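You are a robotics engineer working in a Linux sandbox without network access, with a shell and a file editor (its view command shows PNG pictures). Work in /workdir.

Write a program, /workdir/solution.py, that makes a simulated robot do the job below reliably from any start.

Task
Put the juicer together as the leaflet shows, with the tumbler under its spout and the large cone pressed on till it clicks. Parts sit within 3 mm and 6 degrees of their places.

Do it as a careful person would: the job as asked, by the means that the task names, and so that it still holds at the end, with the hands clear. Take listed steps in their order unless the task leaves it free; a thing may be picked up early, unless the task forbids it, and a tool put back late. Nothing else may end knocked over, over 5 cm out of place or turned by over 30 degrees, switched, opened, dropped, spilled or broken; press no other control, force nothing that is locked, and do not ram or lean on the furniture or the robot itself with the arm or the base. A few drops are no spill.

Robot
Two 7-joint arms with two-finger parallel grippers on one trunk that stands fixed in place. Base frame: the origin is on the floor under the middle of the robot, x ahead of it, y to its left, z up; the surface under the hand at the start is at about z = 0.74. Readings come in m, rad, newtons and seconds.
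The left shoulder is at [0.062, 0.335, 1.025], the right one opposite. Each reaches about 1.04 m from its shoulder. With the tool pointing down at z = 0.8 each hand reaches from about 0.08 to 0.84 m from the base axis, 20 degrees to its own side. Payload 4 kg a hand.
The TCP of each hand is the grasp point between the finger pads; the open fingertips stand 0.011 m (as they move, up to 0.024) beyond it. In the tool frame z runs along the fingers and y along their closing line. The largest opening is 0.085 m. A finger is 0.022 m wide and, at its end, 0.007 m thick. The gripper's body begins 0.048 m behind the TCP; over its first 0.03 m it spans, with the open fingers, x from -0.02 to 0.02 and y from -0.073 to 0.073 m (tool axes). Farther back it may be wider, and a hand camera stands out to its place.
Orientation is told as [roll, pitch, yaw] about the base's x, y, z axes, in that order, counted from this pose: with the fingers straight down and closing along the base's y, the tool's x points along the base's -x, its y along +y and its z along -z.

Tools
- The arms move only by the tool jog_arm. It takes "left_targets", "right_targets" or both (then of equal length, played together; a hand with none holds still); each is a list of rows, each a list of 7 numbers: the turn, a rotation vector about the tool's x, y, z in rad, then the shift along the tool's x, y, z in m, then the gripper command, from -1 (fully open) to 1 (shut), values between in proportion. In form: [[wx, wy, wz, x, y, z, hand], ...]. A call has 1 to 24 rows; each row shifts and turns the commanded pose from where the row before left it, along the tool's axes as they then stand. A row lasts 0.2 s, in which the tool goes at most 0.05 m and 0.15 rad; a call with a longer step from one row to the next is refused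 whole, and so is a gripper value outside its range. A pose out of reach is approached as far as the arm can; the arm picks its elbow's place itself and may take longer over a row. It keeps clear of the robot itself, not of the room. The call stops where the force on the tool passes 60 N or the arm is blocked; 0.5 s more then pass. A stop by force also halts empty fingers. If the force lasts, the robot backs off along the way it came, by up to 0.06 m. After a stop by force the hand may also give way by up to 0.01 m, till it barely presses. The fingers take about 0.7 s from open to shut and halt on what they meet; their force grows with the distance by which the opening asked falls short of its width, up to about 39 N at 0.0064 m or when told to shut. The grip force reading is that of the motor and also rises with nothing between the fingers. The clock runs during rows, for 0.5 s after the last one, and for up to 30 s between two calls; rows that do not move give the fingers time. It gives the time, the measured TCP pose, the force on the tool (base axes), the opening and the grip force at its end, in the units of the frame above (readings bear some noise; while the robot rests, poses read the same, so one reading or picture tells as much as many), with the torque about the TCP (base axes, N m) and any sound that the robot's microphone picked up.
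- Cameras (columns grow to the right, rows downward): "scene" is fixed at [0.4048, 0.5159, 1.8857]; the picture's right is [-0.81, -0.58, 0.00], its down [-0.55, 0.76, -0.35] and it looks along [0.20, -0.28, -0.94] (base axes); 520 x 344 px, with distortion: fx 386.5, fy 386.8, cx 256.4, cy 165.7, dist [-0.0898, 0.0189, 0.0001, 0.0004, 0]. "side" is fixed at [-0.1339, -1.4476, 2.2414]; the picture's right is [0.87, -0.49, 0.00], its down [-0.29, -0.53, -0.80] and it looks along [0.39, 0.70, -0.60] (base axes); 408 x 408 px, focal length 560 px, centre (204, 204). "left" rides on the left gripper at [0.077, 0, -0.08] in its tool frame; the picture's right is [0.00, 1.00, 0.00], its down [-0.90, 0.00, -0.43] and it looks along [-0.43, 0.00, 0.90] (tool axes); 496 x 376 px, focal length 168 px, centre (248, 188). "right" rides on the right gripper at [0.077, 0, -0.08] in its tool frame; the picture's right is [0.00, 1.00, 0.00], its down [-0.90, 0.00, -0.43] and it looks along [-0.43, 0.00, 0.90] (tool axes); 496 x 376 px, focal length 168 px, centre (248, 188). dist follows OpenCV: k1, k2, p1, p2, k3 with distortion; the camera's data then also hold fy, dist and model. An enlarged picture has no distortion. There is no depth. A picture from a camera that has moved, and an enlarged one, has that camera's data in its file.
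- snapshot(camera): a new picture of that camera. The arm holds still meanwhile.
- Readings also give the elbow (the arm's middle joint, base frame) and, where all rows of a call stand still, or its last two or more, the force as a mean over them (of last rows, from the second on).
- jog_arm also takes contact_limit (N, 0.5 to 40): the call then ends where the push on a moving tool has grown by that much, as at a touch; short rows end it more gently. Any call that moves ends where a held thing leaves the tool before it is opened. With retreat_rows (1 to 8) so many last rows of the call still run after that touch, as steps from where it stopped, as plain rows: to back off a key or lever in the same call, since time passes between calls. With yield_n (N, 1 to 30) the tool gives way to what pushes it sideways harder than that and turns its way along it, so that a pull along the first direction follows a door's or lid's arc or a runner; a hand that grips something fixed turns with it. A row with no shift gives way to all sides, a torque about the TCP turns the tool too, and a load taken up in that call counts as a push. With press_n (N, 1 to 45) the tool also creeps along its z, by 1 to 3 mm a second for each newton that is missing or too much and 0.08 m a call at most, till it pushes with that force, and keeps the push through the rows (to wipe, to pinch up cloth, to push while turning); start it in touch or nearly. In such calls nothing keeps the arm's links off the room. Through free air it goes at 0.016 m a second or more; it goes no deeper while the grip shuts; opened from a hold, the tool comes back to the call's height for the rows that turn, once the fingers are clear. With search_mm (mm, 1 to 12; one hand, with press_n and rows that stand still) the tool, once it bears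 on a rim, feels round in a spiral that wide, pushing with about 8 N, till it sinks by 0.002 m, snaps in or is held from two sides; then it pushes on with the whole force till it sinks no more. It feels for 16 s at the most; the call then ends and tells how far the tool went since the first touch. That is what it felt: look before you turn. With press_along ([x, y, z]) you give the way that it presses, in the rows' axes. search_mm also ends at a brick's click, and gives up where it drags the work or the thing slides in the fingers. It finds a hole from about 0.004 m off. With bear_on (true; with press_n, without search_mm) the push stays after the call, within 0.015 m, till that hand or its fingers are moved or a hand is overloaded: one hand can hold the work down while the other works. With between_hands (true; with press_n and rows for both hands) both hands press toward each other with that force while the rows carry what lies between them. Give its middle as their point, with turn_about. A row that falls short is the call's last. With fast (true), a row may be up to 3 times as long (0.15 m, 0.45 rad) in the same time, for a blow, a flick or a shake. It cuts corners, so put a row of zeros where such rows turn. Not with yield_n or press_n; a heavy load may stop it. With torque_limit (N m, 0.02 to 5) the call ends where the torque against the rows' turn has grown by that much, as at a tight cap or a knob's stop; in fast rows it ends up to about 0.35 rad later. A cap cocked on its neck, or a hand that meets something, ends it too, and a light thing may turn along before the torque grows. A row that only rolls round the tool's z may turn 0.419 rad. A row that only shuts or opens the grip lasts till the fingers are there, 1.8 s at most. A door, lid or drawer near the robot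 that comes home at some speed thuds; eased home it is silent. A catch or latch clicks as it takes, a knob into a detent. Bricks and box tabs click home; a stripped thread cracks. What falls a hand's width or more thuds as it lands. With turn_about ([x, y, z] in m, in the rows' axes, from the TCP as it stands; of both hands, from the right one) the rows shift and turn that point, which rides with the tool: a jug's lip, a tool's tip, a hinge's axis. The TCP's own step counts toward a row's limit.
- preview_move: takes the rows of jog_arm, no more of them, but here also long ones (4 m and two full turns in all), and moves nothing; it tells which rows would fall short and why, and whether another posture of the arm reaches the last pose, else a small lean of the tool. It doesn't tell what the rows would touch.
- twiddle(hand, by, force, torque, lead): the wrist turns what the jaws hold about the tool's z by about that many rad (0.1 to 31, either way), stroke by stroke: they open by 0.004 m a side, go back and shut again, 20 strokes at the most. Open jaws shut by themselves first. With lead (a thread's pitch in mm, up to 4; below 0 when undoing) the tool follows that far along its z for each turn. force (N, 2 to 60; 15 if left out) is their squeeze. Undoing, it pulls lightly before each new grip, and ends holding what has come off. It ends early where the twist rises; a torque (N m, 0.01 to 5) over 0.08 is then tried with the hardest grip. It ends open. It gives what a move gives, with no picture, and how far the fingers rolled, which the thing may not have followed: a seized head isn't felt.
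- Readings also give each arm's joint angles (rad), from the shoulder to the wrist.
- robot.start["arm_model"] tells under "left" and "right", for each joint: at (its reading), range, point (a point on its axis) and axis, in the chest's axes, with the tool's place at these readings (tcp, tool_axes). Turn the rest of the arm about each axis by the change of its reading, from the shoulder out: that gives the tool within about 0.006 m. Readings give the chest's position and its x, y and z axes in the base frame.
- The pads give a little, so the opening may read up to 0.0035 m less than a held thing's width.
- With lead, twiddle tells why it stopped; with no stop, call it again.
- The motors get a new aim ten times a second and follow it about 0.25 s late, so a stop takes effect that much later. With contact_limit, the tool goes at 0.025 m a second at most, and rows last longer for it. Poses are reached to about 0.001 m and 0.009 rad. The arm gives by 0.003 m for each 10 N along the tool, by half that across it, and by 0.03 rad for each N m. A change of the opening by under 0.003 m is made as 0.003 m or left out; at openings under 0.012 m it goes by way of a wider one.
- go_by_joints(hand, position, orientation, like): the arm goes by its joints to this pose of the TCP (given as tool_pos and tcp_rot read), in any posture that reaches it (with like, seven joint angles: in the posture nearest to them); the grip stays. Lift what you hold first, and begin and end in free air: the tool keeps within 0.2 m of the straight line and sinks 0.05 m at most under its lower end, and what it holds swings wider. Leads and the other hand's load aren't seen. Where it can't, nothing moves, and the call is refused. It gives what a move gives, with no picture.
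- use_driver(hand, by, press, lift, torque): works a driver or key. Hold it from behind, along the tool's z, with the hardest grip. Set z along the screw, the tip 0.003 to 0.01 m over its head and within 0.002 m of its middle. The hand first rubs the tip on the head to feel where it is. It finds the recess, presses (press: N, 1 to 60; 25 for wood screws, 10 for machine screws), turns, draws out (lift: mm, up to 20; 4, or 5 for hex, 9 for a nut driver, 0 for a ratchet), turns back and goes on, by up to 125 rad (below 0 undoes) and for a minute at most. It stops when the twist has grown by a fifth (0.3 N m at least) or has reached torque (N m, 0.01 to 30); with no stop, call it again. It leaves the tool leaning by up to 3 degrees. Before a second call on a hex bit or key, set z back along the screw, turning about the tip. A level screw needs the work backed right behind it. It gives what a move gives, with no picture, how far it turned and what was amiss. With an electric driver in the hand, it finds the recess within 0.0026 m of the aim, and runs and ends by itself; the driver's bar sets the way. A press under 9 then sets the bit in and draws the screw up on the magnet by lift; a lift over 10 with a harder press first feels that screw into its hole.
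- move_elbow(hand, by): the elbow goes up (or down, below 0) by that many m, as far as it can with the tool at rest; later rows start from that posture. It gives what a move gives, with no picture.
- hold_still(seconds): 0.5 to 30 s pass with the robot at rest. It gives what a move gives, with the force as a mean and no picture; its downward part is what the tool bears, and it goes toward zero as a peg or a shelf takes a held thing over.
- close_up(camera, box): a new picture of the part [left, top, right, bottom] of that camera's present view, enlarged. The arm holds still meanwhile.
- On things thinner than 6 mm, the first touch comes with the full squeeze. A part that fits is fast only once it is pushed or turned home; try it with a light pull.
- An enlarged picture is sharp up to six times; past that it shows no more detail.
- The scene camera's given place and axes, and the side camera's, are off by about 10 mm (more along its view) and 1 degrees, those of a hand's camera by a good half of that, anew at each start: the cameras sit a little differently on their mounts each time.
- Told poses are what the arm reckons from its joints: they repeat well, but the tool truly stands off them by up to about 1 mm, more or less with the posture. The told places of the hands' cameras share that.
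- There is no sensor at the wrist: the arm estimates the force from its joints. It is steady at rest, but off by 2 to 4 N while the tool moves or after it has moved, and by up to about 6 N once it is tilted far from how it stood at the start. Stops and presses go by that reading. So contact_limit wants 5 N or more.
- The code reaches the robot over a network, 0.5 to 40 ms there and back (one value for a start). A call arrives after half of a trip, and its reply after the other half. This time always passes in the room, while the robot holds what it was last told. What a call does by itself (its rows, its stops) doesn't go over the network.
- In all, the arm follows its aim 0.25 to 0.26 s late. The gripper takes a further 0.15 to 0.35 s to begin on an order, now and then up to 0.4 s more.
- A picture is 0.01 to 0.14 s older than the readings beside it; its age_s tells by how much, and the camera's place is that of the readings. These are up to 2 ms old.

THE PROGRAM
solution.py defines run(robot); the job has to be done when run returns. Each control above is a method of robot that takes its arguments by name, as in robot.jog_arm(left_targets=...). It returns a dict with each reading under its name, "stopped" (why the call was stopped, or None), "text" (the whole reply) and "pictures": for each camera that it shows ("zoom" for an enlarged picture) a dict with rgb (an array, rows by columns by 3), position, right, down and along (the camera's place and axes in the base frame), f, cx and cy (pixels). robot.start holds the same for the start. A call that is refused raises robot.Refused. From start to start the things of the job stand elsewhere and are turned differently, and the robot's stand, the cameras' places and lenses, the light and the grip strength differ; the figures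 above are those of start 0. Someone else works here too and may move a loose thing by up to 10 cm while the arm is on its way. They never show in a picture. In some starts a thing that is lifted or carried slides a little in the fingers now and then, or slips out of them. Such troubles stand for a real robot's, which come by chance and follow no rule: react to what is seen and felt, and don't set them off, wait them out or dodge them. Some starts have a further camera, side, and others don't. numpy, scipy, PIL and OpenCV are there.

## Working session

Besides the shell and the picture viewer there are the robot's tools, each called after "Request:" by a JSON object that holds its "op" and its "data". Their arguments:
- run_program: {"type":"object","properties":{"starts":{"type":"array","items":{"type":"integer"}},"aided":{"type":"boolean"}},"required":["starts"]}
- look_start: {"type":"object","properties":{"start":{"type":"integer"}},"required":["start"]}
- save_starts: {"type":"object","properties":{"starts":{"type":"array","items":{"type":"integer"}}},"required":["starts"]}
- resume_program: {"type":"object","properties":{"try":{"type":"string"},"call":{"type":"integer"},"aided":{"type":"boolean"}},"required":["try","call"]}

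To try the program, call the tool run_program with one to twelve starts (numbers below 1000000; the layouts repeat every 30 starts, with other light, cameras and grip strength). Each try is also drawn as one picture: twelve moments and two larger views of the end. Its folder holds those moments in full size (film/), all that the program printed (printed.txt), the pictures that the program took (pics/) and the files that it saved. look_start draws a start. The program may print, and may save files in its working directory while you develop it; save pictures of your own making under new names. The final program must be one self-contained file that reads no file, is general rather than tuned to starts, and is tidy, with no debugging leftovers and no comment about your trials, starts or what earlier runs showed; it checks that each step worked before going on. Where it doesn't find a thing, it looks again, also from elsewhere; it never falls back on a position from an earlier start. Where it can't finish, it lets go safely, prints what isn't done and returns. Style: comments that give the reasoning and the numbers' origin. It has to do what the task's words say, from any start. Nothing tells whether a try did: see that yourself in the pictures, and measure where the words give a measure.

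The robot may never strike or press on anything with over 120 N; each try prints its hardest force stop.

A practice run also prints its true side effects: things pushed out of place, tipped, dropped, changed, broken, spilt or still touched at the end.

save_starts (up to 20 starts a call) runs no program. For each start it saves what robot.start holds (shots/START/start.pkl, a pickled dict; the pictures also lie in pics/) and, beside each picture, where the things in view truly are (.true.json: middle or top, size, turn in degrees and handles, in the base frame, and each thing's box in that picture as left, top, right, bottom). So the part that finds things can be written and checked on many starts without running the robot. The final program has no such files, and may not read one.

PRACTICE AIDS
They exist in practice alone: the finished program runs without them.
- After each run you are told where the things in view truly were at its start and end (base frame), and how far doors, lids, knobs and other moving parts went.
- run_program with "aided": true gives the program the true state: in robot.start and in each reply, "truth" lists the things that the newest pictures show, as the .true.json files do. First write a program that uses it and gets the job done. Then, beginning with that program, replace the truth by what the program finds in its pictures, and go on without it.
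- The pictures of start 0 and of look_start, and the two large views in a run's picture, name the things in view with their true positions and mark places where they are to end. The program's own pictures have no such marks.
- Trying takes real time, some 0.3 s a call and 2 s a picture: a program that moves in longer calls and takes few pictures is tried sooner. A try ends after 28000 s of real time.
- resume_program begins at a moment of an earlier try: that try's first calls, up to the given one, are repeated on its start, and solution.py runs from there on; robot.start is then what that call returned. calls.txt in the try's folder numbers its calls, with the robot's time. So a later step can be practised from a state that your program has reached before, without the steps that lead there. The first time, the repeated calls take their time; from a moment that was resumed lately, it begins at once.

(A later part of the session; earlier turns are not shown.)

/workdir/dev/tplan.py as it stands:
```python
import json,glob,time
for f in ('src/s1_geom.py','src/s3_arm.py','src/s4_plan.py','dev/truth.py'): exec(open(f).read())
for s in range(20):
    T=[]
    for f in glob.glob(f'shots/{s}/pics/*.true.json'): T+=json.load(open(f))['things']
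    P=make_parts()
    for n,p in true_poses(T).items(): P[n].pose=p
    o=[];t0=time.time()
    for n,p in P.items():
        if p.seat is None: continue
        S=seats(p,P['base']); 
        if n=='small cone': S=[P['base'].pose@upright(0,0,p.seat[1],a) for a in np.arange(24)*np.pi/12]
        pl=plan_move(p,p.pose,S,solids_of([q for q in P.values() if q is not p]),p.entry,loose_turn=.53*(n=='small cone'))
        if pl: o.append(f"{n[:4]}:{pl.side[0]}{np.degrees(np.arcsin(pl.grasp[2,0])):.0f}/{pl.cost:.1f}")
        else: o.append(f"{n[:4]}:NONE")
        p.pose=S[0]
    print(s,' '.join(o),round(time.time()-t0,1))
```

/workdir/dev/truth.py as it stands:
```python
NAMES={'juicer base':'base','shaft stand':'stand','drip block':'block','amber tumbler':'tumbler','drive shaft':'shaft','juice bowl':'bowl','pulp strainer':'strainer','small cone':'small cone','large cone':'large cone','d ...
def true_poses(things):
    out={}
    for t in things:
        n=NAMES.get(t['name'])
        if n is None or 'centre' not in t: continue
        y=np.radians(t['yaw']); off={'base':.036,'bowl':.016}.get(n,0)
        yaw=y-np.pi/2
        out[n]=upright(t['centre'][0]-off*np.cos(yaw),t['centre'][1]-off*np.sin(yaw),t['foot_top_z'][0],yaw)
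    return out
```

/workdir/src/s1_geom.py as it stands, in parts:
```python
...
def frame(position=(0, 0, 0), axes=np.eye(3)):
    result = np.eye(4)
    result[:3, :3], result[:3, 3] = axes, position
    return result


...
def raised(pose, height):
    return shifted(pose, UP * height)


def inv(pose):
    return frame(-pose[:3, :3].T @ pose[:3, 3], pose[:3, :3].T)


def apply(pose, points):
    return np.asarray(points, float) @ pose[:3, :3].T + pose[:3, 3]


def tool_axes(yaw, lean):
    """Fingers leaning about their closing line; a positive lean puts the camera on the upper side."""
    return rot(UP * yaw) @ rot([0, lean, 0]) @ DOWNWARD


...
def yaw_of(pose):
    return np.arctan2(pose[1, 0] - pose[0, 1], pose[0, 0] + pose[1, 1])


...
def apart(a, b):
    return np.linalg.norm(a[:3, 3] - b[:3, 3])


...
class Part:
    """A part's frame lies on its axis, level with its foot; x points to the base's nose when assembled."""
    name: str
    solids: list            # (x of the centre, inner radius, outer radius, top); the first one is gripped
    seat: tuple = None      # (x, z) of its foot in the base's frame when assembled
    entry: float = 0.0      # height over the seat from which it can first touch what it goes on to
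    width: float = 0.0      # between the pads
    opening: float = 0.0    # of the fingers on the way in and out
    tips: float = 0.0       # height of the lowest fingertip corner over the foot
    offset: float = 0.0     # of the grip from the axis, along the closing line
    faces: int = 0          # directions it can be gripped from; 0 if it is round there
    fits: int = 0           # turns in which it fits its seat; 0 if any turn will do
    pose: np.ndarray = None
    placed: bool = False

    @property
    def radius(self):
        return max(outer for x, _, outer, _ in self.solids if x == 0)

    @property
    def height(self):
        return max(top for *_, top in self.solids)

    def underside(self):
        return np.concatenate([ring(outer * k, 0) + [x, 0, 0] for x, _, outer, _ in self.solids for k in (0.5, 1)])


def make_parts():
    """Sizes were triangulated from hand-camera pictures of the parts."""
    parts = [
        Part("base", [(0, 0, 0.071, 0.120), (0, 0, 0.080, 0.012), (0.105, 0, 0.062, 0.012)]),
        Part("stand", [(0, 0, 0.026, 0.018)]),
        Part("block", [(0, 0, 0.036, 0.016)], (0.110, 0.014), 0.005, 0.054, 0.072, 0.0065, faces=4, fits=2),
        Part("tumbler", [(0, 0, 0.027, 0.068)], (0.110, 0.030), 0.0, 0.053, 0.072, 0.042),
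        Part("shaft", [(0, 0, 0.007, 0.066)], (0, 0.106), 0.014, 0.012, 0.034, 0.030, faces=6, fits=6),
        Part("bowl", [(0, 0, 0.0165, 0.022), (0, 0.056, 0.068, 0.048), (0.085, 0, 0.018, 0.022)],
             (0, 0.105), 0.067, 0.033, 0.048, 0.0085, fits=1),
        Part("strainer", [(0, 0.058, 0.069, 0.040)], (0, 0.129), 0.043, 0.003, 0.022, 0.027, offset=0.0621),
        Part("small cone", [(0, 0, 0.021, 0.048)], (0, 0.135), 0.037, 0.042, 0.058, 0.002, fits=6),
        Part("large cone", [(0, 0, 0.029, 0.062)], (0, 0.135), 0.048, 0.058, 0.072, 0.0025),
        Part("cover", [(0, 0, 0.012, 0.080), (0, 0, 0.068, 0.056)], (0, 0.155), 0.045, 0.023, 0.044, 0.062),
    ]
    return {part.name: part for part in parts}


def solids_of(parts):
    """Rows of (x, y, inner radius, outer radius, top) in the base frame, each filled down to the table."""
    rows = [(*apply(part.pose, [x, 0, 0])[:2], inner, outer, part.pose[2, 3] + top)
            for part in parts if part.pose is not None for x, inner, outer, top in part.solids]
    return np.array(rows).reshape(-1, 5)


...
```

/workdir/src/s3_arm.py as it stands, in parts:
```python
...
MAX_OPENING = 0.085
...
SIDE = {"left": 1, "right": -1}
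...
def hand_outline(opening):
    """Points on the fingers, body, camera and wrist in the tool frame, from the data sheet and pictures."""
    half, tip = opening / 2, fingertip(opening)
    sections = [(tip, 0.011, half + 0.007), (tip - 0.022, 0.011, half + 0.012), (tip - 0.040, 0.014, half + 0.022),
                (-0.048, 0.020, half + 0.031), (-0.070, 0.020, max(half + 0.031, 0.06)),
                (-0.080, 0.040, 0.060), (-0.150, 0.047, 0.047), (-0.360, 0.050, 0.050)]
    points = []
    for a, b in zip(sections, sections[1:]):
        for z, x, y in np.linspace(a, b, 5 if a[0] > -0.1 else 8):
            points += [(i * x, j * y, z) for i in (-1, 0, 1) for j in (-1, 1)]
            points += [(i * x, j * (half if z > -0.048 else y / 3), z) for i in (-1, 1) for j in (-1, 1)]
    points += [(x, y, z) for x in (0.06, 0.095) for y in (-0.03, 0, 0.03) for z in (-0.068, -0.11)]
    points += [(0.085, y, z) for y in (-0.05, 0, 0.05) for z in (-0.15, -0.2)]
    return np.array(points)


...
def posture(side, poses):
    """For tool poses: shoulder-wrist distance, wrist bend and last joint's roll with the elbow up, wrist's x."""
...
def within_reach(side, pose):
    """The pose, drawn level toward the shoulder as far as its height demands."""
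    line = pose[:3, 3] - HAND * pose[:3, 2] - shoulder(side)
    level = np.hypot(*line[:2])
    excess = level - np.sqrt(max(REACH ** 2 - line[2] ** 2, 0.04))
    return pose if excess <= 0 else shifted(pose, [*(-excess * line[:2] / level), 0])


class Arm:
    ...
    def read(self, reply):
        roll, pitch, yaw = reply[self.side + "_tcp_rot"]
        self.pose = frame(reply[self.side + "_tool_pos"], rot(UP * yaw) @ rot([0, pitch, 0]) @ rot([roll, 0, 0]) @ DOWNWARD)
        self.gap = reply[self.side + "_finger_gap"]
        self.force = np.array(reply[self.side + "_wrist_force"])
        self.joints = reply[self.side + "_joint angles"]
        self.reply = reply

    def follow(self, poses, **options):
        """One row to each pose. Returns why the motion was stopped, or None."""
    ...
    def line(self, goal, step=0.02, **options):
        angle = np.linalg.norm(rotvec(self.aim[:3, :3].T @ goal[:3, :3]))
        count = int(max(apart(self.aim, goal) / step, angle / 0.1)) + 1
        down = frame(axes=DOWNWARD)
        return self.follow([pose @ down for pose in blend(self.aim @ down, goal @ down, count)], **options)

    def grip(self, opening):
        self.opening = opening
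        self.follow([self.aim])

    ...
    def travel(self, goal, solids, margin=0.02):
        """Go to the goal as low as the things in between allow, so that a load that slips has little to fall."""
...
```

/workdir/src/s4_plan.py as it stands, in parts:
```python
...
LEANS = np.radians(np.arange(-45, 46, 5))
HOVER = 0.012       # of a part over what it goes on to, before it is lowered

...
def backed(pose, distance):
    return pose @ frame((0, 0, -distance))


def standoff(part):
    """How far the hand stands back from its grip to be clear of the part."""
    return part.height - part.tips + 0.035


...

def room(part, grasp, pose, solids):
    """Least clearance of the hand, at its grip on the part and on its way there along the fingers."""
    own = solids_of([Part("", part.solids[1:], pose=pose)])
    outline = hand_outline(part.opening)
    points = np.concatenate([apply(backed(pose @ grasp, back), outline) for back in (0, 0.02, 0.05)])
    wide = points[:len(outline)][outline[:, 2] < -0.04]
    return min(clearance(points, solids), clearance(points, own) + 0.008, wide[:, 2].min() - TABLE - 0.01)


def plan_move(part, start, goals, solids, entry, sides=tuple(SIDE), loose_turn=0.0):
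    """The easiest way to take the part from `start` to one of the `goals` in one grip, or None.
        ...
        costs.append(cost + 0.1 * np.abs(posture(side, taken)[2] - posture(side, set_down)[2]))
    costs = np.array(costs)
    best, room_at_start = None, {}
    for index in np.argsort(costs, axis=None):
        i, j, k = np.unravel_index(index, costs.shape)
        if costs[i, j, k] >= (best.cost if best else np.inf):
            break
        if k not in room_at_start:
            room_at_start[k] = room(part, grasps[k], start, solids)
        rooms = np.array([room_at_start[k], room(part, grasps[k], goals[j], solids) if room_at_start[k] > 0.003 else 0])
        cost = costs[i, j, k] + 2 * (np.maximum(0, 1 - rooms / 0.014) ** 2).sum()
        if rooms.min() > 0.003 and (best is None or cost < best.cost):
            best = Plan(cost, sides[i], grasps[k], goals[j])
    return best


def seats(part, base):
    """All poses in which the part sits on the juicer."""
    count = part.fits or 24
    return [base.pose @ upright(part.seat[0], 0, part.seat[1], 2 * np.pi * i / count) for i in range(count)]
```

View /workdir/v/a.png

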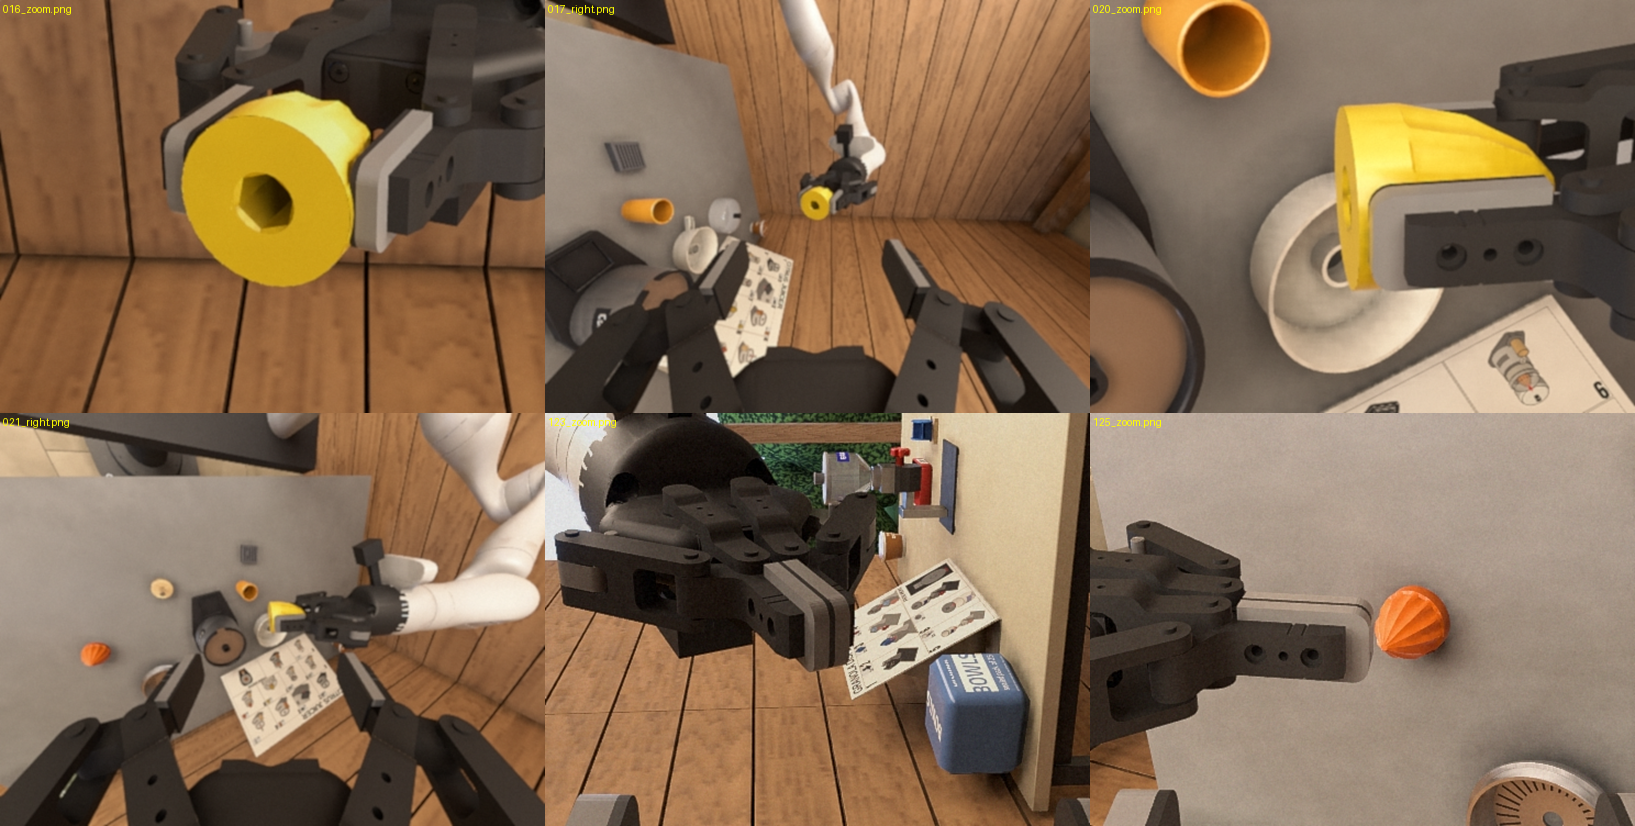

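```bash
cd /workdir; python - <<'E'
import re
s=open('src/s1_geom.py').read()
s=s.replace('''Part("base", [(0, 0, 0.071, 0.120), (0, 0, 0.080, 0.012), (0.105, 0, 0.062, 0.012)]),''','''Part("base", [(0, 0, 0.071, 0.103), (0, 0.060, 0.066, 0.117), (0, 0, 0.012, 0.120),
                      (0, 0, 0.080, 0.012), (0.105, 0, 0.062, 0.012)]),''')
s=s.replace('''    opening: float = 0.0    # of the fingers on the way in and out
''','''    opening: float = 0.0    # of the fingers on the way to it
''')
open('src/s1_geom.py','w').write(s)
s=open('src/s4_plan.py').read()
s=s.replace('''def room(part, grasp, pose, solids):''','''def room(part, grasp, pose, solids, opening):''').replace("outline = hand_outline(part.opening)","outline = hand_outline(opening)")
s=s.replace('''room_at_start[k] = room(part, grasps[k], start, solids)
        rooms = np.array([room_at_start[k], room(part, grasps[k], goals[j], solids) if room_at_start[k] > 0.003 else 0])
''','''room_at_start[k] = room(part, grasps[k], start, solids, part.opening)
        if room_at_start[k] < 0.003:
            continue
        rooms = np.array([room_at_start[k], room(part, grasps[k], goals[j], solids, part.width + SLACK)])
''').replace("HOVER = 0.012 ","SLACK = 0.007       # by which the fingers open to let go\nHOVER = 0.012 ")
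open('src/s4_plan.py','w').write(s)
E
python dev/tplan.py
```

```text
0 bloc:l-5/1.6 tumb:l0/0.0 shaf:r20/0.8 bowl:l15/0.5 stra:NONE smal:l15/0.5 larg:l0/0.5 cove:l15/0.5 2.5
1 bloc:l-10/0.8 tumb:r0/0.0 shaf:r15/0.4 bowl:NONE stra:NONE smal:r15/0.5 larg:r15/1.3 cove:l30/1.6 1.4
2 bloc:r-10/0.5 tumb:r10/0.1 shaf:l15/0.3 bowl:l15/0.6 stra:NONE smal:l15/1.0 larg:r20/2.7 cove:l20/0.6 1.9
3 bloc:r15/0.7 tumb:l0/0.0 shaf:l10/0.2 bowl:l10/0.4 stra:NONE smal:l10/0.7 larg:r20/1.9 cove:l15/0.3 1.7
4 bloc:r-10/0.7 tumb:r0/0.0 shaf:r10/0.3 bowl:l15/0.6 stra:NONE smal:r10/0.4 larg:l10/1.1 cove:l20/0.6 3.0
5 bloc:l-10/0.5 tumb:l0/0.0 shaf:l15/0.3 bowl:l15/0.7 stra:NONE smal:l15/0.9 larg:NONE cove:l20/0.7 3.3
6 bloc:r15/0.8 tumb:r15/0.4 shaf:l20/0.6 bowl:l20/0.9 stra:NONE smal:l20/1.2 larg:l20/1.7 cove:l25/1.0 0.8
7 bloc:l15/0.5 tumb:l0/0.0 shaf:l15/0.4 bowl:l15/0.6 stra:NONE smal:NONE larg:r15/1.3 cove:l20/0.6 1.2
8 bloc:l15/1.0 tumb:l15/0.3 shaf:l10/0.3 bowl:l15/0.6 stra:NONE smal:l15/0.7 larg:NONE cove:l20/0.5 1.3
9 bloc:r15/0.6 tumb:l20/0.7 shaf:l10/0.2 bowl:l5/0.2 stra:NONE smal:l5/0.3 larg:l5/0.6 cove:l10/0.1 2.9
10 bloc:r20/0.8 tumb:r10/0.1 shaf:l5/0.1 bowl:l5/0.4 stra:NONE smal:l10/0.5 larg:l5/0.7 cove:l15/0.3 2.7
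11 bloc:r15/0.6 tumb:l0/0.0 shaf:l10/0.1 bowl:l10/0.4 stra:NONE smal:l10/0.6 larg:l10/1.0 cove:l15/0.4 2.6
12 bloc:NONE tumb:r0/0.0 shaf:r5/0.0 bowl:l10/0.4 stra:NONE smal:l0/0.0 larg:r-5/1.0 cove:l15/0.3 5.0
13 bloc:r-15/0.7 tumb:r0/0.0 shaf:r5/0.1 bowl:l20/0.9 stra:NONE smal:r10/0.3 larg:r5/0.9 cove:l25/0.9 4.5
14 bloc:l-15/1.5 tumb:r15/0.3 shaf:l10/0.2 bowl:l10/0.5 stra:NONE smal:l10/0.5 larg:l10/0.9 cove:l15/0.4 1.3
15 bloc:r-10/0.6 tumb:r10/0.1 shaf:l15/0.3 bowl:l5/0.4 stra:NONE smal:l5/0.2 larg:l5/0.7 cove:l15/0.3 2.1
16 bloc:l-15/0.7 tumb:l0/0.0 shaf:l10/0.2 bowl:l10/0.5 stra:NONE smal:l10/0.5 larg:r10/1.1 cove:l15/0.4 3.5
17 bloc:l15/0.7 tumb:r0/0.0 shaf:r5/0.2 bowl:l25/1.4 stra:NONE smal:l25/2.6 larg:r10/1.0 cove:l30/1.5 5.3
18 bloc:r15/1.0 tumb:r10/0.1 shaf:l15/0.4 bowl:l15/0.7 stra:NONE smal:l15/0.9 larg:r20/3.0 cove:l20/0.8 2.1
19 bloc:r15/0.8 tumb:l0/0.0 shaf:l20/0.7 bowl:l20/1.0 stra:NONE smal:l20/1.3 larg:l20/3.2 cove:l25/1.1 2.1
```

```bash
cd /workdir; python - <<'E'
s=open('src/s3_arm.py').read()
s=s.replace('''    sections = [(tip, 0.011, half + 0.007), (tip - 0.022, 0.011, half + 0.012), (tip - 0.040, 0.014, half + 0.022),
                (-0.048, 0.020, half + 0.031), (-0.070, 0.020, max(half + 0.031, 0.06)),
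                (-0.080, 0.040, 0.060), (-0.150, 0.047, 0.047), (-0.360, 0.050, 0.050)]
''','''    sections = [(tip, 0.011, half + 0.007), (tip - 0.036, 0.011, half + 0.015), (tip - 0.046, 0.016, half + 0.030),
                (-0.048, 0.020, half + 0.031), (-0.074, 0.020, max(half + 0.031, 0.06)),
                (-0.080, 0.038, 0.060), (-0.150, 0.047, 0.047), (-0.360, 0.050, 0.050)]
''').replace("5 if a[0] > -0.1 else 8)","int((a[0] - b[0]) / (0.007 if a[0] > -0.07 else 0.025)) + 1, endpoint=False)")
open('src/s3_arm.py','w').write(s)
s=open('src/s1_geom.py').read()
s=s.replace("[(0, 0.058, 0.069, 0.040)]","[(0, 0.0605, 0.069, 0.040)]")
open('src/s1_geom.py','w').write(s)
s=open('src/s4_plan.py').read()
s=s.replace("room_at_start[k] < 0.003","room_at_start[k] < 0.002").replace("rooms.min() > 0.003","rooms.min() > 0.002")
open('src/s4_plan.py','w').write(s)
E
python dev/tplan.py
```

```text
0 bloc:l-5/1.6 tumb:l0/0.0 shaf:r20/0.8 bowl:l15/0.5 stra:r40/4.2 smal:l15/0.3 larg:l0/0.1 cove:l15/0.5 0.4
1 bloc:l-10/0.8 tumb:r0/0.0 shaf:r15/0.4 bowl:NONE stra:r30/2.4 smal:r15/0.4 larg:r15/0.6 cove:l30/1.6 0.5
2 bloc:r-10/0.5 tumb:r10/0.1 shaf:l15/0.3 bowl:l15/0.6 stra:l20/1.9 smal:l15/0.9 larg:r25/1.6 cove:l20/0.6 0.8
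3 bloc:r15/0.7 tumb:l0/0.0 shaf:l10/0.2 bowl:l10/0.4 stra:r20/1.8 smal:l10/0.7 larg:r20/1.1 cove:l15/0.3 0.6
4 bloc:r-10/0.7 tumb:r0/0.0 shaf:r10/0.3 bowl:l15/0.6 stra:r10/1.4 smal:r15/0.3 larg:l15/0.5 cove:l20/0.6 1.1
5 bloc:l-10/0.5 tumb:l0/0.0 shaf:l15/0.3 bowl:l15/0.7 stra:l25/2.2 smal:l15/0.8 larg:r25/2.1 cove:l20/0.7 0.8
6 bloc:r15/0.8 tumb:r15/0.4 shaf:l20/0.6 bowl:l20/1.0 stra:r35/2.8 smal:l20/1.0 larg:l20/0.9 cove:l25/1.0 0.4
7 bloc:l15/0.5 tumb:l0/0.0 shaf:l15/0.4 bowl:l15/0.6 stra:r30/2.5 smal:NONE larg:r15/0.7 cove:l20/0.6 0.5
8 bloc:l15/1.0 tumb:l15/0.3 shaf:l10/0.3 bowl:l15/0.6 stra:r30/2.7 smal:l15/0.5 larg:r30/2.7 cove:l20/0.5 0.6
9 bloc:r15/0.6 tumb:l20/0.7 shaf:l10/0.2 bowl:l5/0.2 stra:r20/1.8 smal:l5/0.3 larg:l5/0.1 cove:l10/0.1 0.7
10 bloc:r20/0.8 tumb:r10/0.1 shaf:l5/0.1 bowl:l5/0.4 stra:l25/2.1 smal:l10/0.4 larg:l5/0.2 cove:l15/0.3 1.0
11 bloc:r15/0.6 tumb:l0/0.0 shaf:l10/0.1 bowl:l10/0.4 stra:l20/1.8 smal:l10/0.5 larg:l10/0.5 cove:l15/0.4 0.9
12 bloc:NONE tumb:r0/0.0 shaf:r5/0.0 bowl:l10/0.4 stra:r0/1.3 smal:l0/0.0 larg:r-10/0.5 cove:l15/0.3 1.7
13 bloc:r-15/0.7 tumb:r0/0.0 shaf:r5/0.1 bowl:l20/0.9 stra:r0/1.3 smal:r10/0.2 larg:r10/0.4 cove:l25/0.9 1.7
14 bloc:l-15/1.5 tumb:r15/0.3 shaf:l10/0.2 bowl:l10/0.5 stra:r30/2.6 smal:l10/0.4 larg:l10/0.3 cove:l15/0.4 0.6
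15 bloc:r-10/0.6 tumb:r10/0.1 shaf:l15/0.3 bowl:l5/0.4 stra:r25/2.2 smal:l5/0.2 larg:l5/0.2 cove:l15/0.3 0.6
16 bloc:l-15/0.7 tumb:l0/0.0 shaf:l10/0.2 bowl:l10/0.5 stra:r10/1.4 smal:l10/0.4 larg:l15/0.5 cove:l15/0.4 1.2
17 bloc:l15/0.7 tumb:r0/0.0 shaf:r5/0.2 bowl:l25/1.5 stra:r0/1.3 smal:l25/2.4 larg:r10/0.4 cove:l30/1.5 1.8
18 bloc:r15/1.0 tumb:r10/0.1 shaf:l15/0.4 bowl:l15/0.7 stra:r25/2.2 smal:l15/0.8 larg:r25/1.7 cove:l20/0.8 0.8
19 bloc:r15/0.8 tumb:l0/0.0 shaf:l20/0.7 bowl:l20/1.0 stra:r25/2.4 smal:l20/1.2 larg:l25/1.7 cove:l25/1.1 0.6
```

```bash
cd /workdir; df -h . | tail -1; cat > dev/spy.py <<'E'
import pickle, traceback
LOG=[]; TAG=['']
class Spy:
    def __init__(s,r): s.r=r; s.start=r.start; s.Refused=r.Refused; s.n=0; s.keep('start',{},r.start)
    def keep(s,name,kw,rep):
        e={k:v for k,v in rep.items() if k not in('pictures','arm_model')}
        e['pics']={c:{**{k:v for k,v in p.items() if k!='rgb'},'png':cv2.imencode('.png',p['rgb'])[1]} for c,p in (rep.get('pictures') or {}).items()}
        e.update(call=name,kw=kw,tag=TAG[0],n=s.n); LOG.append(e); s.n+=1
    def __getattr__(s,name):
        f=getattr(s.r,name)
        def g(**kw):
            rep=f(**kw); s.keep(name,kw,rep); return rep
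        return g
def dump(): pickle.dump(LOG,open('log.pkl','wb'))
E
cat > dev/y1.py <<'E'
def mm(v): return np.round(np.asarray(v)*1000,1)
def run(robot):
    robot=Spy(robot)
    try: job(robot)
    except Exception: traceback.print_exc()
    dump()
def job(robot):
    A={s:Arm(robot,s) for s in SIDE}; P=make_parts()
    TR={}
    def truth(rep):
        for t in rep.get('truth') or []: TR[NAMES.get(t['name'])]=t
        return true_poses(rep.get('truth') or [])
    def shot(a,tag,pt=None,k=3):
        TAG[0]=tag
        if pt is None: r=robot.snapshot(camera=a.side)
        else:
            d=apply(inv(a.pose),pt)-[.077,0,-.08]; z=d@[-.43,0,.903]
            u,v=248+168.5*d[1]/z,188+168.5*(d@[-.903,0,-.43])/z; w,h=248/k,188/k
            u=np.clip(u,w,496-w); v=np.clip(v,h,376-h)
            r=robot.close_up(camera=a.side,box=[int(u-w),int(v-h),int(u+w),int(v+h)])
        TAG[0]=''
        return truth(r)
    def tell(n):
        t=TR.get(n); b=P['base'].pose
        if t: 
            q=inv(b)@true_poses([t])[n]
            print('   TRUE',n,mm(q[:3,3]),'yaw',round(np.degrees(yaw_of(q))),'tilt',t['tilt'],t['foot_top_z'])
    for n,p in truth(robot.start).items(): P[n].pose=p
    def park(a):
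        g=SIDE[a.side]; a.travel(frame((.36,.52*g,1.08),tool_axes(1.9*g,0)),solids_of(P.values()),.04)
    for a in A.values():
        g=SIDE[a.side]
        if a.joints[1]<0:
            a.read(robot.go_by_joints(hand=a.side,position=[.42,.3*g,1.12],orientation=[0,0,.6*g],like=[0,.3,0,1.4,0,1.4,-2.5*g])); a.aim=a.pose
        park(a)
        TAG[0]='fingers'; robot.close_up(camera=a.side,box=[130,222,366,376])
    for a in A.values():
        g=SIDE[a.side]
        for x,y in ((.52,.38),(.52,0.0)):
            a.travel(frame((x,(y if g>0 else -y+.1),1.08),tool_axes(np.pi*g,.6)),solids_of(P.values()),.04)
            for n,p in shot(a,'survey').items(): P[n].pose=p
        park(a)
    for n,p in P.items():
        if p.seat is None: continue
        others=lambda: solids_of([q for q in P.values() if q is not p])
        pl=plan_move(p,p.pose,seats(p,P['base']),others(),p.entry)
        if pl is None: print(n,'no plan'); return
        a=A[pl.side]
        print('==',n,pl.side,'lean',round(np.degrees(np.arcsin(pl.grasp[2,0]))))
        b=P['base']
        a.grip(MAX_OPENING)
        a.travel(within_reach(a.side,raised(backed(pl.goal@pl.grasp,.05),.05)),solids_of(P.values()))
        shot(a,'base before '+n,apply(pl.goal,[0,0,0]),1.5)
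        for k in range(2):
            a.travel(backed(p.pose@pl.grasp,standoff(p)),solids_of(P.values()),.01)
            T=shot(a,'pre '+n,apply(p.pose,[0,0,p.height/2]),min(5,.11/p.radius))
            if n in T and apart(T[n],p.pose)>.004: print('MOVED',n,mm(T[n][:3,3]-p.pose[:3,3])); p.pose=T[n]
            else: break
        a.grip(p.opening)
        G=p.pose@pl.grasp
        a.line(backed(G,.02)); st=a.line(G,step=.004,contact_limit=10)
        sw=posture(a.side,a.pose)
        print('  at grip',st,mm(a.pose[:3,3]-G[:3,3]),'roll model/real',round(float(sw[2]),2),-SIDE[a.side]*a.joints[6],'elbow',a.reply[a.side+'_elbow'])
        a.grip(0.0); a.load=p; a.hold=inv(a.pose)@p.pose; print('  gap',a.gap)
        a.line(raised(a.aim,.02),step=.007)
        shot(a,'held '+n,apply(a.pose@a.hold,[0,0,p.height/2]),min(4,.06/p.radius+.3))
        G=pl.goal@pl.grasp
        try: a.travel(raised(G,p.entry+HOVER),others(),.011)
        except Trouble as e:
            print('  TROUBLE',e); shot(a,'lost'); tell(n); return
        sw=posture(a.side,a.pose)
        print('  at hover',mm(a.pose[:3,3]-a.aim[:3,3]),'roll model/real',round(float(sw[2]),2),-SIDE[a.side]*a.joints[6],'elbow',a.reply[a.side+'_elbow'],a.force)
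        shot(a,'hover '+n,apply(a.pose@a.hold,[0,0,0]),min(3,.04/p.radius+.5)); tell(n)
        st=a.line(raised(G,-.012),step=.002,contact_limit=8)
        print('  down',st,mm(a.pose[:3,3]-G[:3,3]),a.force)
        if a.pose[2,3]-G[2,3]>.003:
            shot(a,'stuck '+n); tell(n)
            a.follow([a.aim]*3,press_n=30 if n=='large cone' else 12,search_mm=4,press_along=(-a.pose[2,:3]).tolist())
            print('  search',mm(a.pose[:3,3]-G[:3,3]),a.force,a.reply['text'][:330].replace('\n',' | '))
        if n=='large cone':
            a.follow([a.aim]*12,press_n=45,press_along=(-a.pose[2,:3]).tolist())
            print('  press',mm(a.pose[:3,3]-G[:3,3]),a.force,a.reply['text'].replace('\n',' | '))
        shot(a,'seated '+n); tell(n)
        a.grip(p.width+SLACK); a.load=None; p.pose=pl.goal
        a.line(raised(a.aim,.012),step=.006); a.line(backed(a.aim,standoff(p)),step=.015); a.grip(MAX_OPENING)
        shot(a,'after '+n,apply(p.pose,[0,0,p.height/2]),1.5); tell(n); tell('base')
        park(a)
E
cat src/s1_geom.py src/s3_arm.py src/s4_plan.py dev/truth.py dev/spy.py dev/y1.py > solution.py
```

```text
/dev/vda        252G  1.6G   80G   2% /
```

Request:
{"op": "run_program", "data": {"starts": [2,4,5], "aided": true}}

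```text
start 2: the program ran to its end; ended at 334 s after 192 calls; force stops 0; side effects: none; picture: runs/007_start2/film.png
truly, at the start (base frame, m): juicer base middle [0.671, 0.075, 0.8], turned -95.0 degrees; drip block middle [0.49, -0.015, 0.748], turned 29.0 degrees; amber tumbler middle [0.574, -0.263, 0.774], turned -75.0 degrees; drive shaft middle [0.468, -0.165, 0.777], turned -101.0 degrees; juice bowl middle [0.735, 0.264, 0.764], turned -118.0 degrees; pulp strainer middle [0.717, -0.096, 0.76], turned -93.0 degrees; small cone middle [0.412, 0.292, 0.764], turned -115.0 degrees; dust cover middle [0.747, 0.469, 0.78], turned -35.0 degrees; large cone middle [0.7, -0.254, 0.771], turned 33.0 degrees; shaft stand middle [0.468, -0.165, 0.749], turned -101.0 degrees
truly, at the end (base frame, m): juicer base middle [0.671, 0.075, 0.8], turned -95.0 degrees; drip block middle [0.598, 0.081, 0.762], turned 85.0 degrees; amber tumbler middle [0.599, 0.081, 0.804], turned -50.0 degrees; drive shaft middle [0.706, 0.072, 0.878], turned -95.0 degrees; juice bowl middle [0.69, 0.073, 0.869], turned -94.0 degrees; pulp strainer middle [0.706, 0.072, 0.89], turned -81.0 degrees; small cone middle [0.707, 0.073, 0.9], turned -36.0 degrees; dust cover middle [0.706, 0.071, 0.936], turned -65.0 degrees; large cone middle [0.707, 0.073, 0.907], turned 97.0 degrees
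 0 tilt 0 [0.74, 0.86]
== large cone right lean 25
  at grip None [ 2.  -0.1 -0.4] roll model/real -1.52 -1.257 elbow [0.3761, -0.186, 1.2629]
  gap 0.0557
  at hover [ 1.7 -1.2 -0.1] roll model/real -0.17 -0.291 elbow [0.3508, -0.1891, 1.294] [-2.1  1.4 -1. ]
   TRUE large cone [ -0.3   1.8 195. ] yaw -165 tilt 0 [0.935, 0.997]
  down stopped in row 11 (right hand): the force on the tool changed by as much as was asked; the commanded pose now lies on the row's line, as far along as the tool got [1.8 0.1 2.5] [-0.5  3.7  1.2]
  press [ 5.2  2.6 -3.3] [-5.4  0.7  4.1] t: 283.5 | left_tool_pos: [0.3582, 0.5174, 1.0843] | left_tcp_rot: [0.007, -0.007, 1.905] | left_wrist_force: [-1.0, -0.2, 3.2] | left_mean force: [-0.22, -1.26, 2.96] | left_moment: [0.14, -0.22, -0.21] | left_finger_gap: 0.0851 | left_gripper_force: 0.0 | left_joint angles: [-0.724, 0.112, -0.188, 1.621, 0.028, 1.417, 1.77] | left_elbow: [0.0901, 0.364, 1.443] | right_tool_pos: [0.7094, 0.0732, 0.8967] | right_tcp_rot: [0.0, 0.478, -2.704] | right_wrist_force: [-5.4, 0.7, 4.1] | right_mean force: [-8.57, -0.9, 29.76] | right_moment: [-0.35, 0.0, -0.13] | right_finger_gap: 0.0552 | right_gripper_force: 48.8 | right_joint angles: [0.485, 0.918, -0.222, 1.033, 0.354, 0.75, -0.347] | right_elbow: [0.3568, -0.1791, 1.282] | right joints allow a turn about the tool's z of: [3.316, -3.665] | chest position: [-0.0002, -0.0, 1.0247] | chest axes: [[1.0, 0.0, 0.0002], [0.0, 1.0, 0.0], [-0.0002, 0.0, 1.0]] | heard: snap | stops so far: 1 | stopped in row 12 (right hand): the arm was blocked (hand on something outside); the commanded pose is now the measured one
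   TRUE large cone [ -4.9  -2.6 134. ] yaw -168 tilt 5 [0.874, 0.941]
   TRUE large cone [ -0.   -1.1 136. ] yaw -168 tilt 0 [0.876, 0.938]
   TRUE base [0. 0. 0.] yaw 0 tilt 0 [0.74, 0.86]
== cover left lean 20
  at grip None [-1.1 -0.7 -1.6] roll model/real -0.03 0.042 elbow [0.376, 0.4179, 1.289]
  gap 0.0235
  at hover [-0.6 -0.6 -1.9] roll model/real 0.06 0.117 elbow [0.3251, 0.2509, 1.342] [-0.6  0.4 -0.5]
   TRUE cover [  0.8   0.9 211. ] yaw 30 tilt 0 [0.951, 1.032]
  down stopped in row 9 (left hand): the force on the tool changed by as much as was asked; the commanded pose now lies on the row's line, as far along as the tool got [-0.8  0.   0.1] [-1.1  1.1  1.1]
   TRUE cover [  0.8   0.9 156. ] yaw 30 tilt 0 [0.896, 0.976]
   TRUE cover [  0.8   0.9 156. ] yaw 30 tilt 0 [0.896, 0.976]
   TRUE base [0. 0. 0.] yaw 0 tilt 0 [0.74, 0.86]

start 4: the program ran to its end; ended at 354 s after 197 calls; force stops 0; side effects: none; picture: runs/007_start4/film.png
truly, at the start (base frame, m): juicer base middle [0.622, -0.004, 0.8], turned -93.0 degrees; drip block middle [0.429, 0.0, 0.748], turned -79.0 degrees; amber tumbler middle [0.602, -0.164, 0.774], turned -102.0 degrees; drive shaft middle [0.612, -0.325, 0.777], turned -94.0 degrees; juice bowl middle [0.692, 0.183, 0.764], turned -120.0 degrees; pulp strainer middle [0.744, -0.191, 0.76], turned -12.0 degrees; small cone middle [0.434, 0.227, 0.764], turned -104.0 degrees; dust cover middle [0.687, 0.392, 0.78], turned 24.0 degrees; large cone middle [0.44, -0.209, 0.771], turned -162.0 degrees; shaft stand middle [0.612, -0.325, 0.749], turned -94.0 degrees
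truly, at the end (base frame, m): juicer base middle [0.622, -0.004, 0.8], turned -93.0 degrees; drip block middle [0.549, 0.0, 0.762], turned 87.0 degrees; amber tumbler middle [0.549, 0.0, 0.804], turned -78.0 degrees; drive shaft middle [0.658, -0.006, 0.878], turned -93.0 degrees; juice bowl middle [0.642, -0.005, 0.869], turned -94.0 degrees; pulp strainer middle [0.658, -0.005, 0.89], turned 14.0 degrees; small cone middle [0.658, -0.006, 0.9], turned -154.0 degrees; dust cover middle [0.657, -0.006, 0.936], turned -3.0 degrees; large cone middle [0.658, -0.006, 0.907], turned -141.0 degrees
0.934, 0.997]
  down stopped in row 10 (left hand): the force on the tool changed by as much as was asked; the commanded pose now lies on the row's line, as far along as the tool got [-0.3 -0.6  3. ] [-0.3  0.3  3.4]
   TRUE large cone [ -1.2   2.1 137. ] yaw -47 tilt 0 [0.877, 0.94]
  search [-0.5  1.7  2.6] [0.5 0.2 9.3] t: 298.5 | left_tool_pos: [0.6564, -0.0035, 0.902] | left_tcp_rot: [0.002, 0.271, 2.545] | left_wrist_force: [0.5, 0.2, 9.3] | left_mean force: [-0.9, 0.9, 8.54] | left_moment: [-0.09, 0.2, 0.05] | left_finger_gap: 0.0553 | left_gripper_force: 49.4 | left_joint angles: [0.391, 0.834, -0.225, 1.11, 0.178, 0.944, -0.009] | left_elbow: [0.3502, 0.21
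  press [ 2.6 -0.9 -3.7] [-7.5  5.8 44.9] t: 301.5 | left_tool_pos: [0.6595, -0.0061, 0.8957] | left_tcp_rot: [0.0, 0.302, 2.56] | left_wrist_force: [-7.5, 5.8, 44.9] | left_mean force: [-5.88, 4.07, 35.25] | left_moment: [-0.2, 0.23, 0.12] | left_finger_gap: 0.0553 | left_gripper_force: 50.0 | left_joint angles: [0.394, 0.833, -0.215, 1.147, 0.18, 0.88, -0.031] | left_elbow: [0.3479, 0.2159, 1.309] | right_tool_pos: [0.3554, -0.5177, 1.0806] | right_tcp_rot: [0.0, 0.0, -1.902] | right_wrist_force: [0.7, 0.1, 0.3] | right_mean force: [0.71, -0.01, 0.19] | right_moment: [0.07, -0.02, 0.1] | right_finger_gap: 0.0852 | right_gripper_force: 0.0 | right_joint angles: [-0.749, 0.106, -0.204, 1.639, 0.021, 1.4, 1.782] | right_elbow: [0.0879, -0.3638, 1.443] | left joints allow a turn about the tool's z of: [3.491, -3.665] | chest position: [-0.001, 0.0, 1.0246] | chest axes: [[1.0, 0.0, 0.0011], [0.0, 1.0, -0.0001], [-0.0011, 0.0001, 1.0]] | heard: snap
   TRUE large cone [ -4.2   1.9 133. ] yaw -48 tilt 4 [0.873, 0.94]
   TRUE large cone [-1.00e-01  1.00e-01  1.36e+02] yaw -48 tilt 0 [0.876, 0.938]
   TRUE base [0. 0. 0.] yaw 0 tilt 0 [0.74, 0.86]
== cover left lean 20
  at grip None [ 0.3 -0.3  0.1] roll model/real -0.8 -0.553 elbow [0.3421, 0.436, 1.3189]
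  gap 0.024
  at hover [-0.5 -0.6 -0.3] roll model/real -0.41 -0.297 elbow [0.3228, 0.2471, 1.343] [ 0.5  1.  -0.7]
   TRUE cover [  0.9   1.2 211. ] yaw 90 tilt 0 [0.951, 1.032]
  down stopped in row 9 (left hand): the force on the tool changed by as much as was asked; the commanded pose now lies on the row's line, as far along as the tool got [-0.3 -0.3  1.2] [0.6 1.  0.8]
   TRUE cover [  0.9   0.2 156. ] yaw 90 tilt 0 [0.896, 0.976]
   TRUE cover [  0.9   0.2 156. ] yaw 90 tilt 0 [0.896, 0.976]
   TRUE base [0. 0. 0.] yaw 0 tilt 0 [0.74, 0.86]

start 5: the program ran to its end; ended at 345 s after 197 calls; force stops 0; side effects: none; picture: runs/007_start5/film.png
truly, at the start (base frame, m): juicer base middle [0.681, 0.086, 0.8], turned -76.0 degrees; drip block middle [0.463, 0.199, 0.748], turned -14.0 degrees; amber tumbler middle [0.411, 0.023, 0.774], turned 50.0 degrees; drive shaft middle [0.506, -0.15, 0.777], turned -66.0 degrees; juice bowl middle [0.603, 0.287, 0.764], turned -95.0 degrees; pulp strainer middle [0.724, -0.13, 0.76], turned -100.0 degrees; small cone middle [0.429, 0.333, 0.764], turned -4.0 degrees; dust cover middle [0.563, 0.459, 0.78], turned -74.0 degrees; large cone middle [0.538, -0.331, 0.771], turned 22.0 degrees; shaft stand middle [0.506, -0.15, 0.749], turned -66.0 degrees
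truly, at the end (base frame, m): juicer base middle [0.681, 0.086, 0.8], turned -76.0 degrees; drip block middle [0.609, 0.069, 0.762], turned -76.0 degrees; amber tumbler middle [0.609, 0.068, 0.804], turned 59.0 degrees; drive shaft middle [0.716, 0.095, 0.878], turned -16.0 degrees; juice bowl middle [0.7, 0.092, 0.869], turned -77.0 degrees; pulp strainer middle [0.715, 0.096, 0.89], turned -89.0 degrees; small cone middle [0.716, 0.095, 0.9], turned 44.0 degrees; dust cover middle [0.714, 0.096, 0.936], turned -151.0 degrees; large cone middle [0.716, 0.095, 0.909], turned 119.0 degrees
 line, as far along as the tool got [ 2.1 -0.5  3.4] [ 0.2 -0.6  0.4]
   TRUE large cone [ -1.8   1.2 137. ] yaw -165 tilt 1 [0.877, 0.94]
  search [ 1.1 -2.5  3.7] [3.5 5.1 6.9] t: 291.8 | left_tool_pos: [0.3606, 0.5215, 1.0797] | left_tcp_rot: [-0.002, -0.002, 1.899] | left_wrist_force: [-0.7, -0.1, -0.1] | left_mean force: [-0.62, -0.2, -0.11] | left_moment: [-0.17, -0.11, 0.29] | left_finger_gap: 0.0852 | left_gripper_force: 0.1 | left_joint angles: [-0.785, 0.12, -0.248, 1.627, 0.031, 1.398, 1.777] | left_elbow: [0.0
  press [ 2.9 -0.6 -1.2] [-2.1 -0.3  3.8] t: 295.2 | left_tool_pos: [0.3606, 0.5214, 1.0798] | left_tcp_rot: [-0.002, -0.002, 1.899] | left_wrist_force: [-0.3, -0.3, -0.3] | left_mean force: [-0.69, -0.18, -0.1] | left_moment: [-0.07, -0.09, 0.15] | left_finger_gap: 0.0852 | left_gripper_force: 0.0 | left_joint angles: [-0.785, 0.12, -0.248, 1.627, 0.031, 1.398, 1.777] | left_elbow: [0.0908, 0.3679, 1.443] | right_tool_pos: [0.7163, 0.0927, 0.8988] | right_tcp_rot: [-0.002, 0.489, -2.642] | right_wrist_force: [-2.1, -0.3, 3.8] | right_mean force: [-4.74, 0.68, 33.5] | right_moment: [-0.06, 0.13, -0.01] | right_finger_gap: 0.058 | right_gripper_force: 43.8 | right_joint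 angles: [0.522, 0.944, -0.157, 0.962, 0.237, 0.764, -0.215] | right_elbow: [0.3578, -0.1651, 1.2721] | right joints allow a turn about the tool's z of: [3.316, -3.665] | chest position: [-0.0002, 0.0001, 1.0248] | chest axes: [[1.0, 0.0, 0.0002], [0.0, 1.0, 0.0], [-0.0002, 0.0, 1.0]] | stops so far: 1 | stopped in row 12 (right hand): the arm was blocked (hand on something outside); the commanded pose is now the measured one
   TRUE large cone [ -2.8   1.4 137. ] yaw -165 tilt 2 [0.877, 0.941]
   TRUE large cone [-1.00e-01 -3.00e-01  1.38e+02] yaw -165 tilt 0 [0.878, 0.94]
   TRUE base [0. 0. 0.] yaw 0 tilt 0 [0.74, 0.86]
== cover left lean 20
  at grip None [ 0.8  1.7 -0.1] roll model/real 1.46 1.187 elbow [0.3148, 0.3099, 1.3591]
  gap 0.024
  at hover [ 0.7  1.  -0.6] roll model/real 0.09 0.192 elbow [0.332, 0.272, 1.34] [ 0.   0.8 -0.2]
   TRUE cover [  0.6  -1.5 211. ] yaw -75 tilt 0 [0.951, 1.031]
  down stopped in row 8 (left hand): the force on the tool changed by as much as was asked; the commanded pose now lies on the row's line, as far along as the tool got [1.1 0.6 0.7] [ 0.1 -0.3  1.8]
   TRUE cover [ -0.4  -1.2 156. ] yaw -75 tilt 0 [0.896, 0.976]
   TRUE cover [  1.6  -1.7 156. ] yaw -75 tilt 0 [0.896, 0.976]
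   TRUE base [0. 0. 0.] yaw 0 tilt 0 [0.74, 0.86]
```

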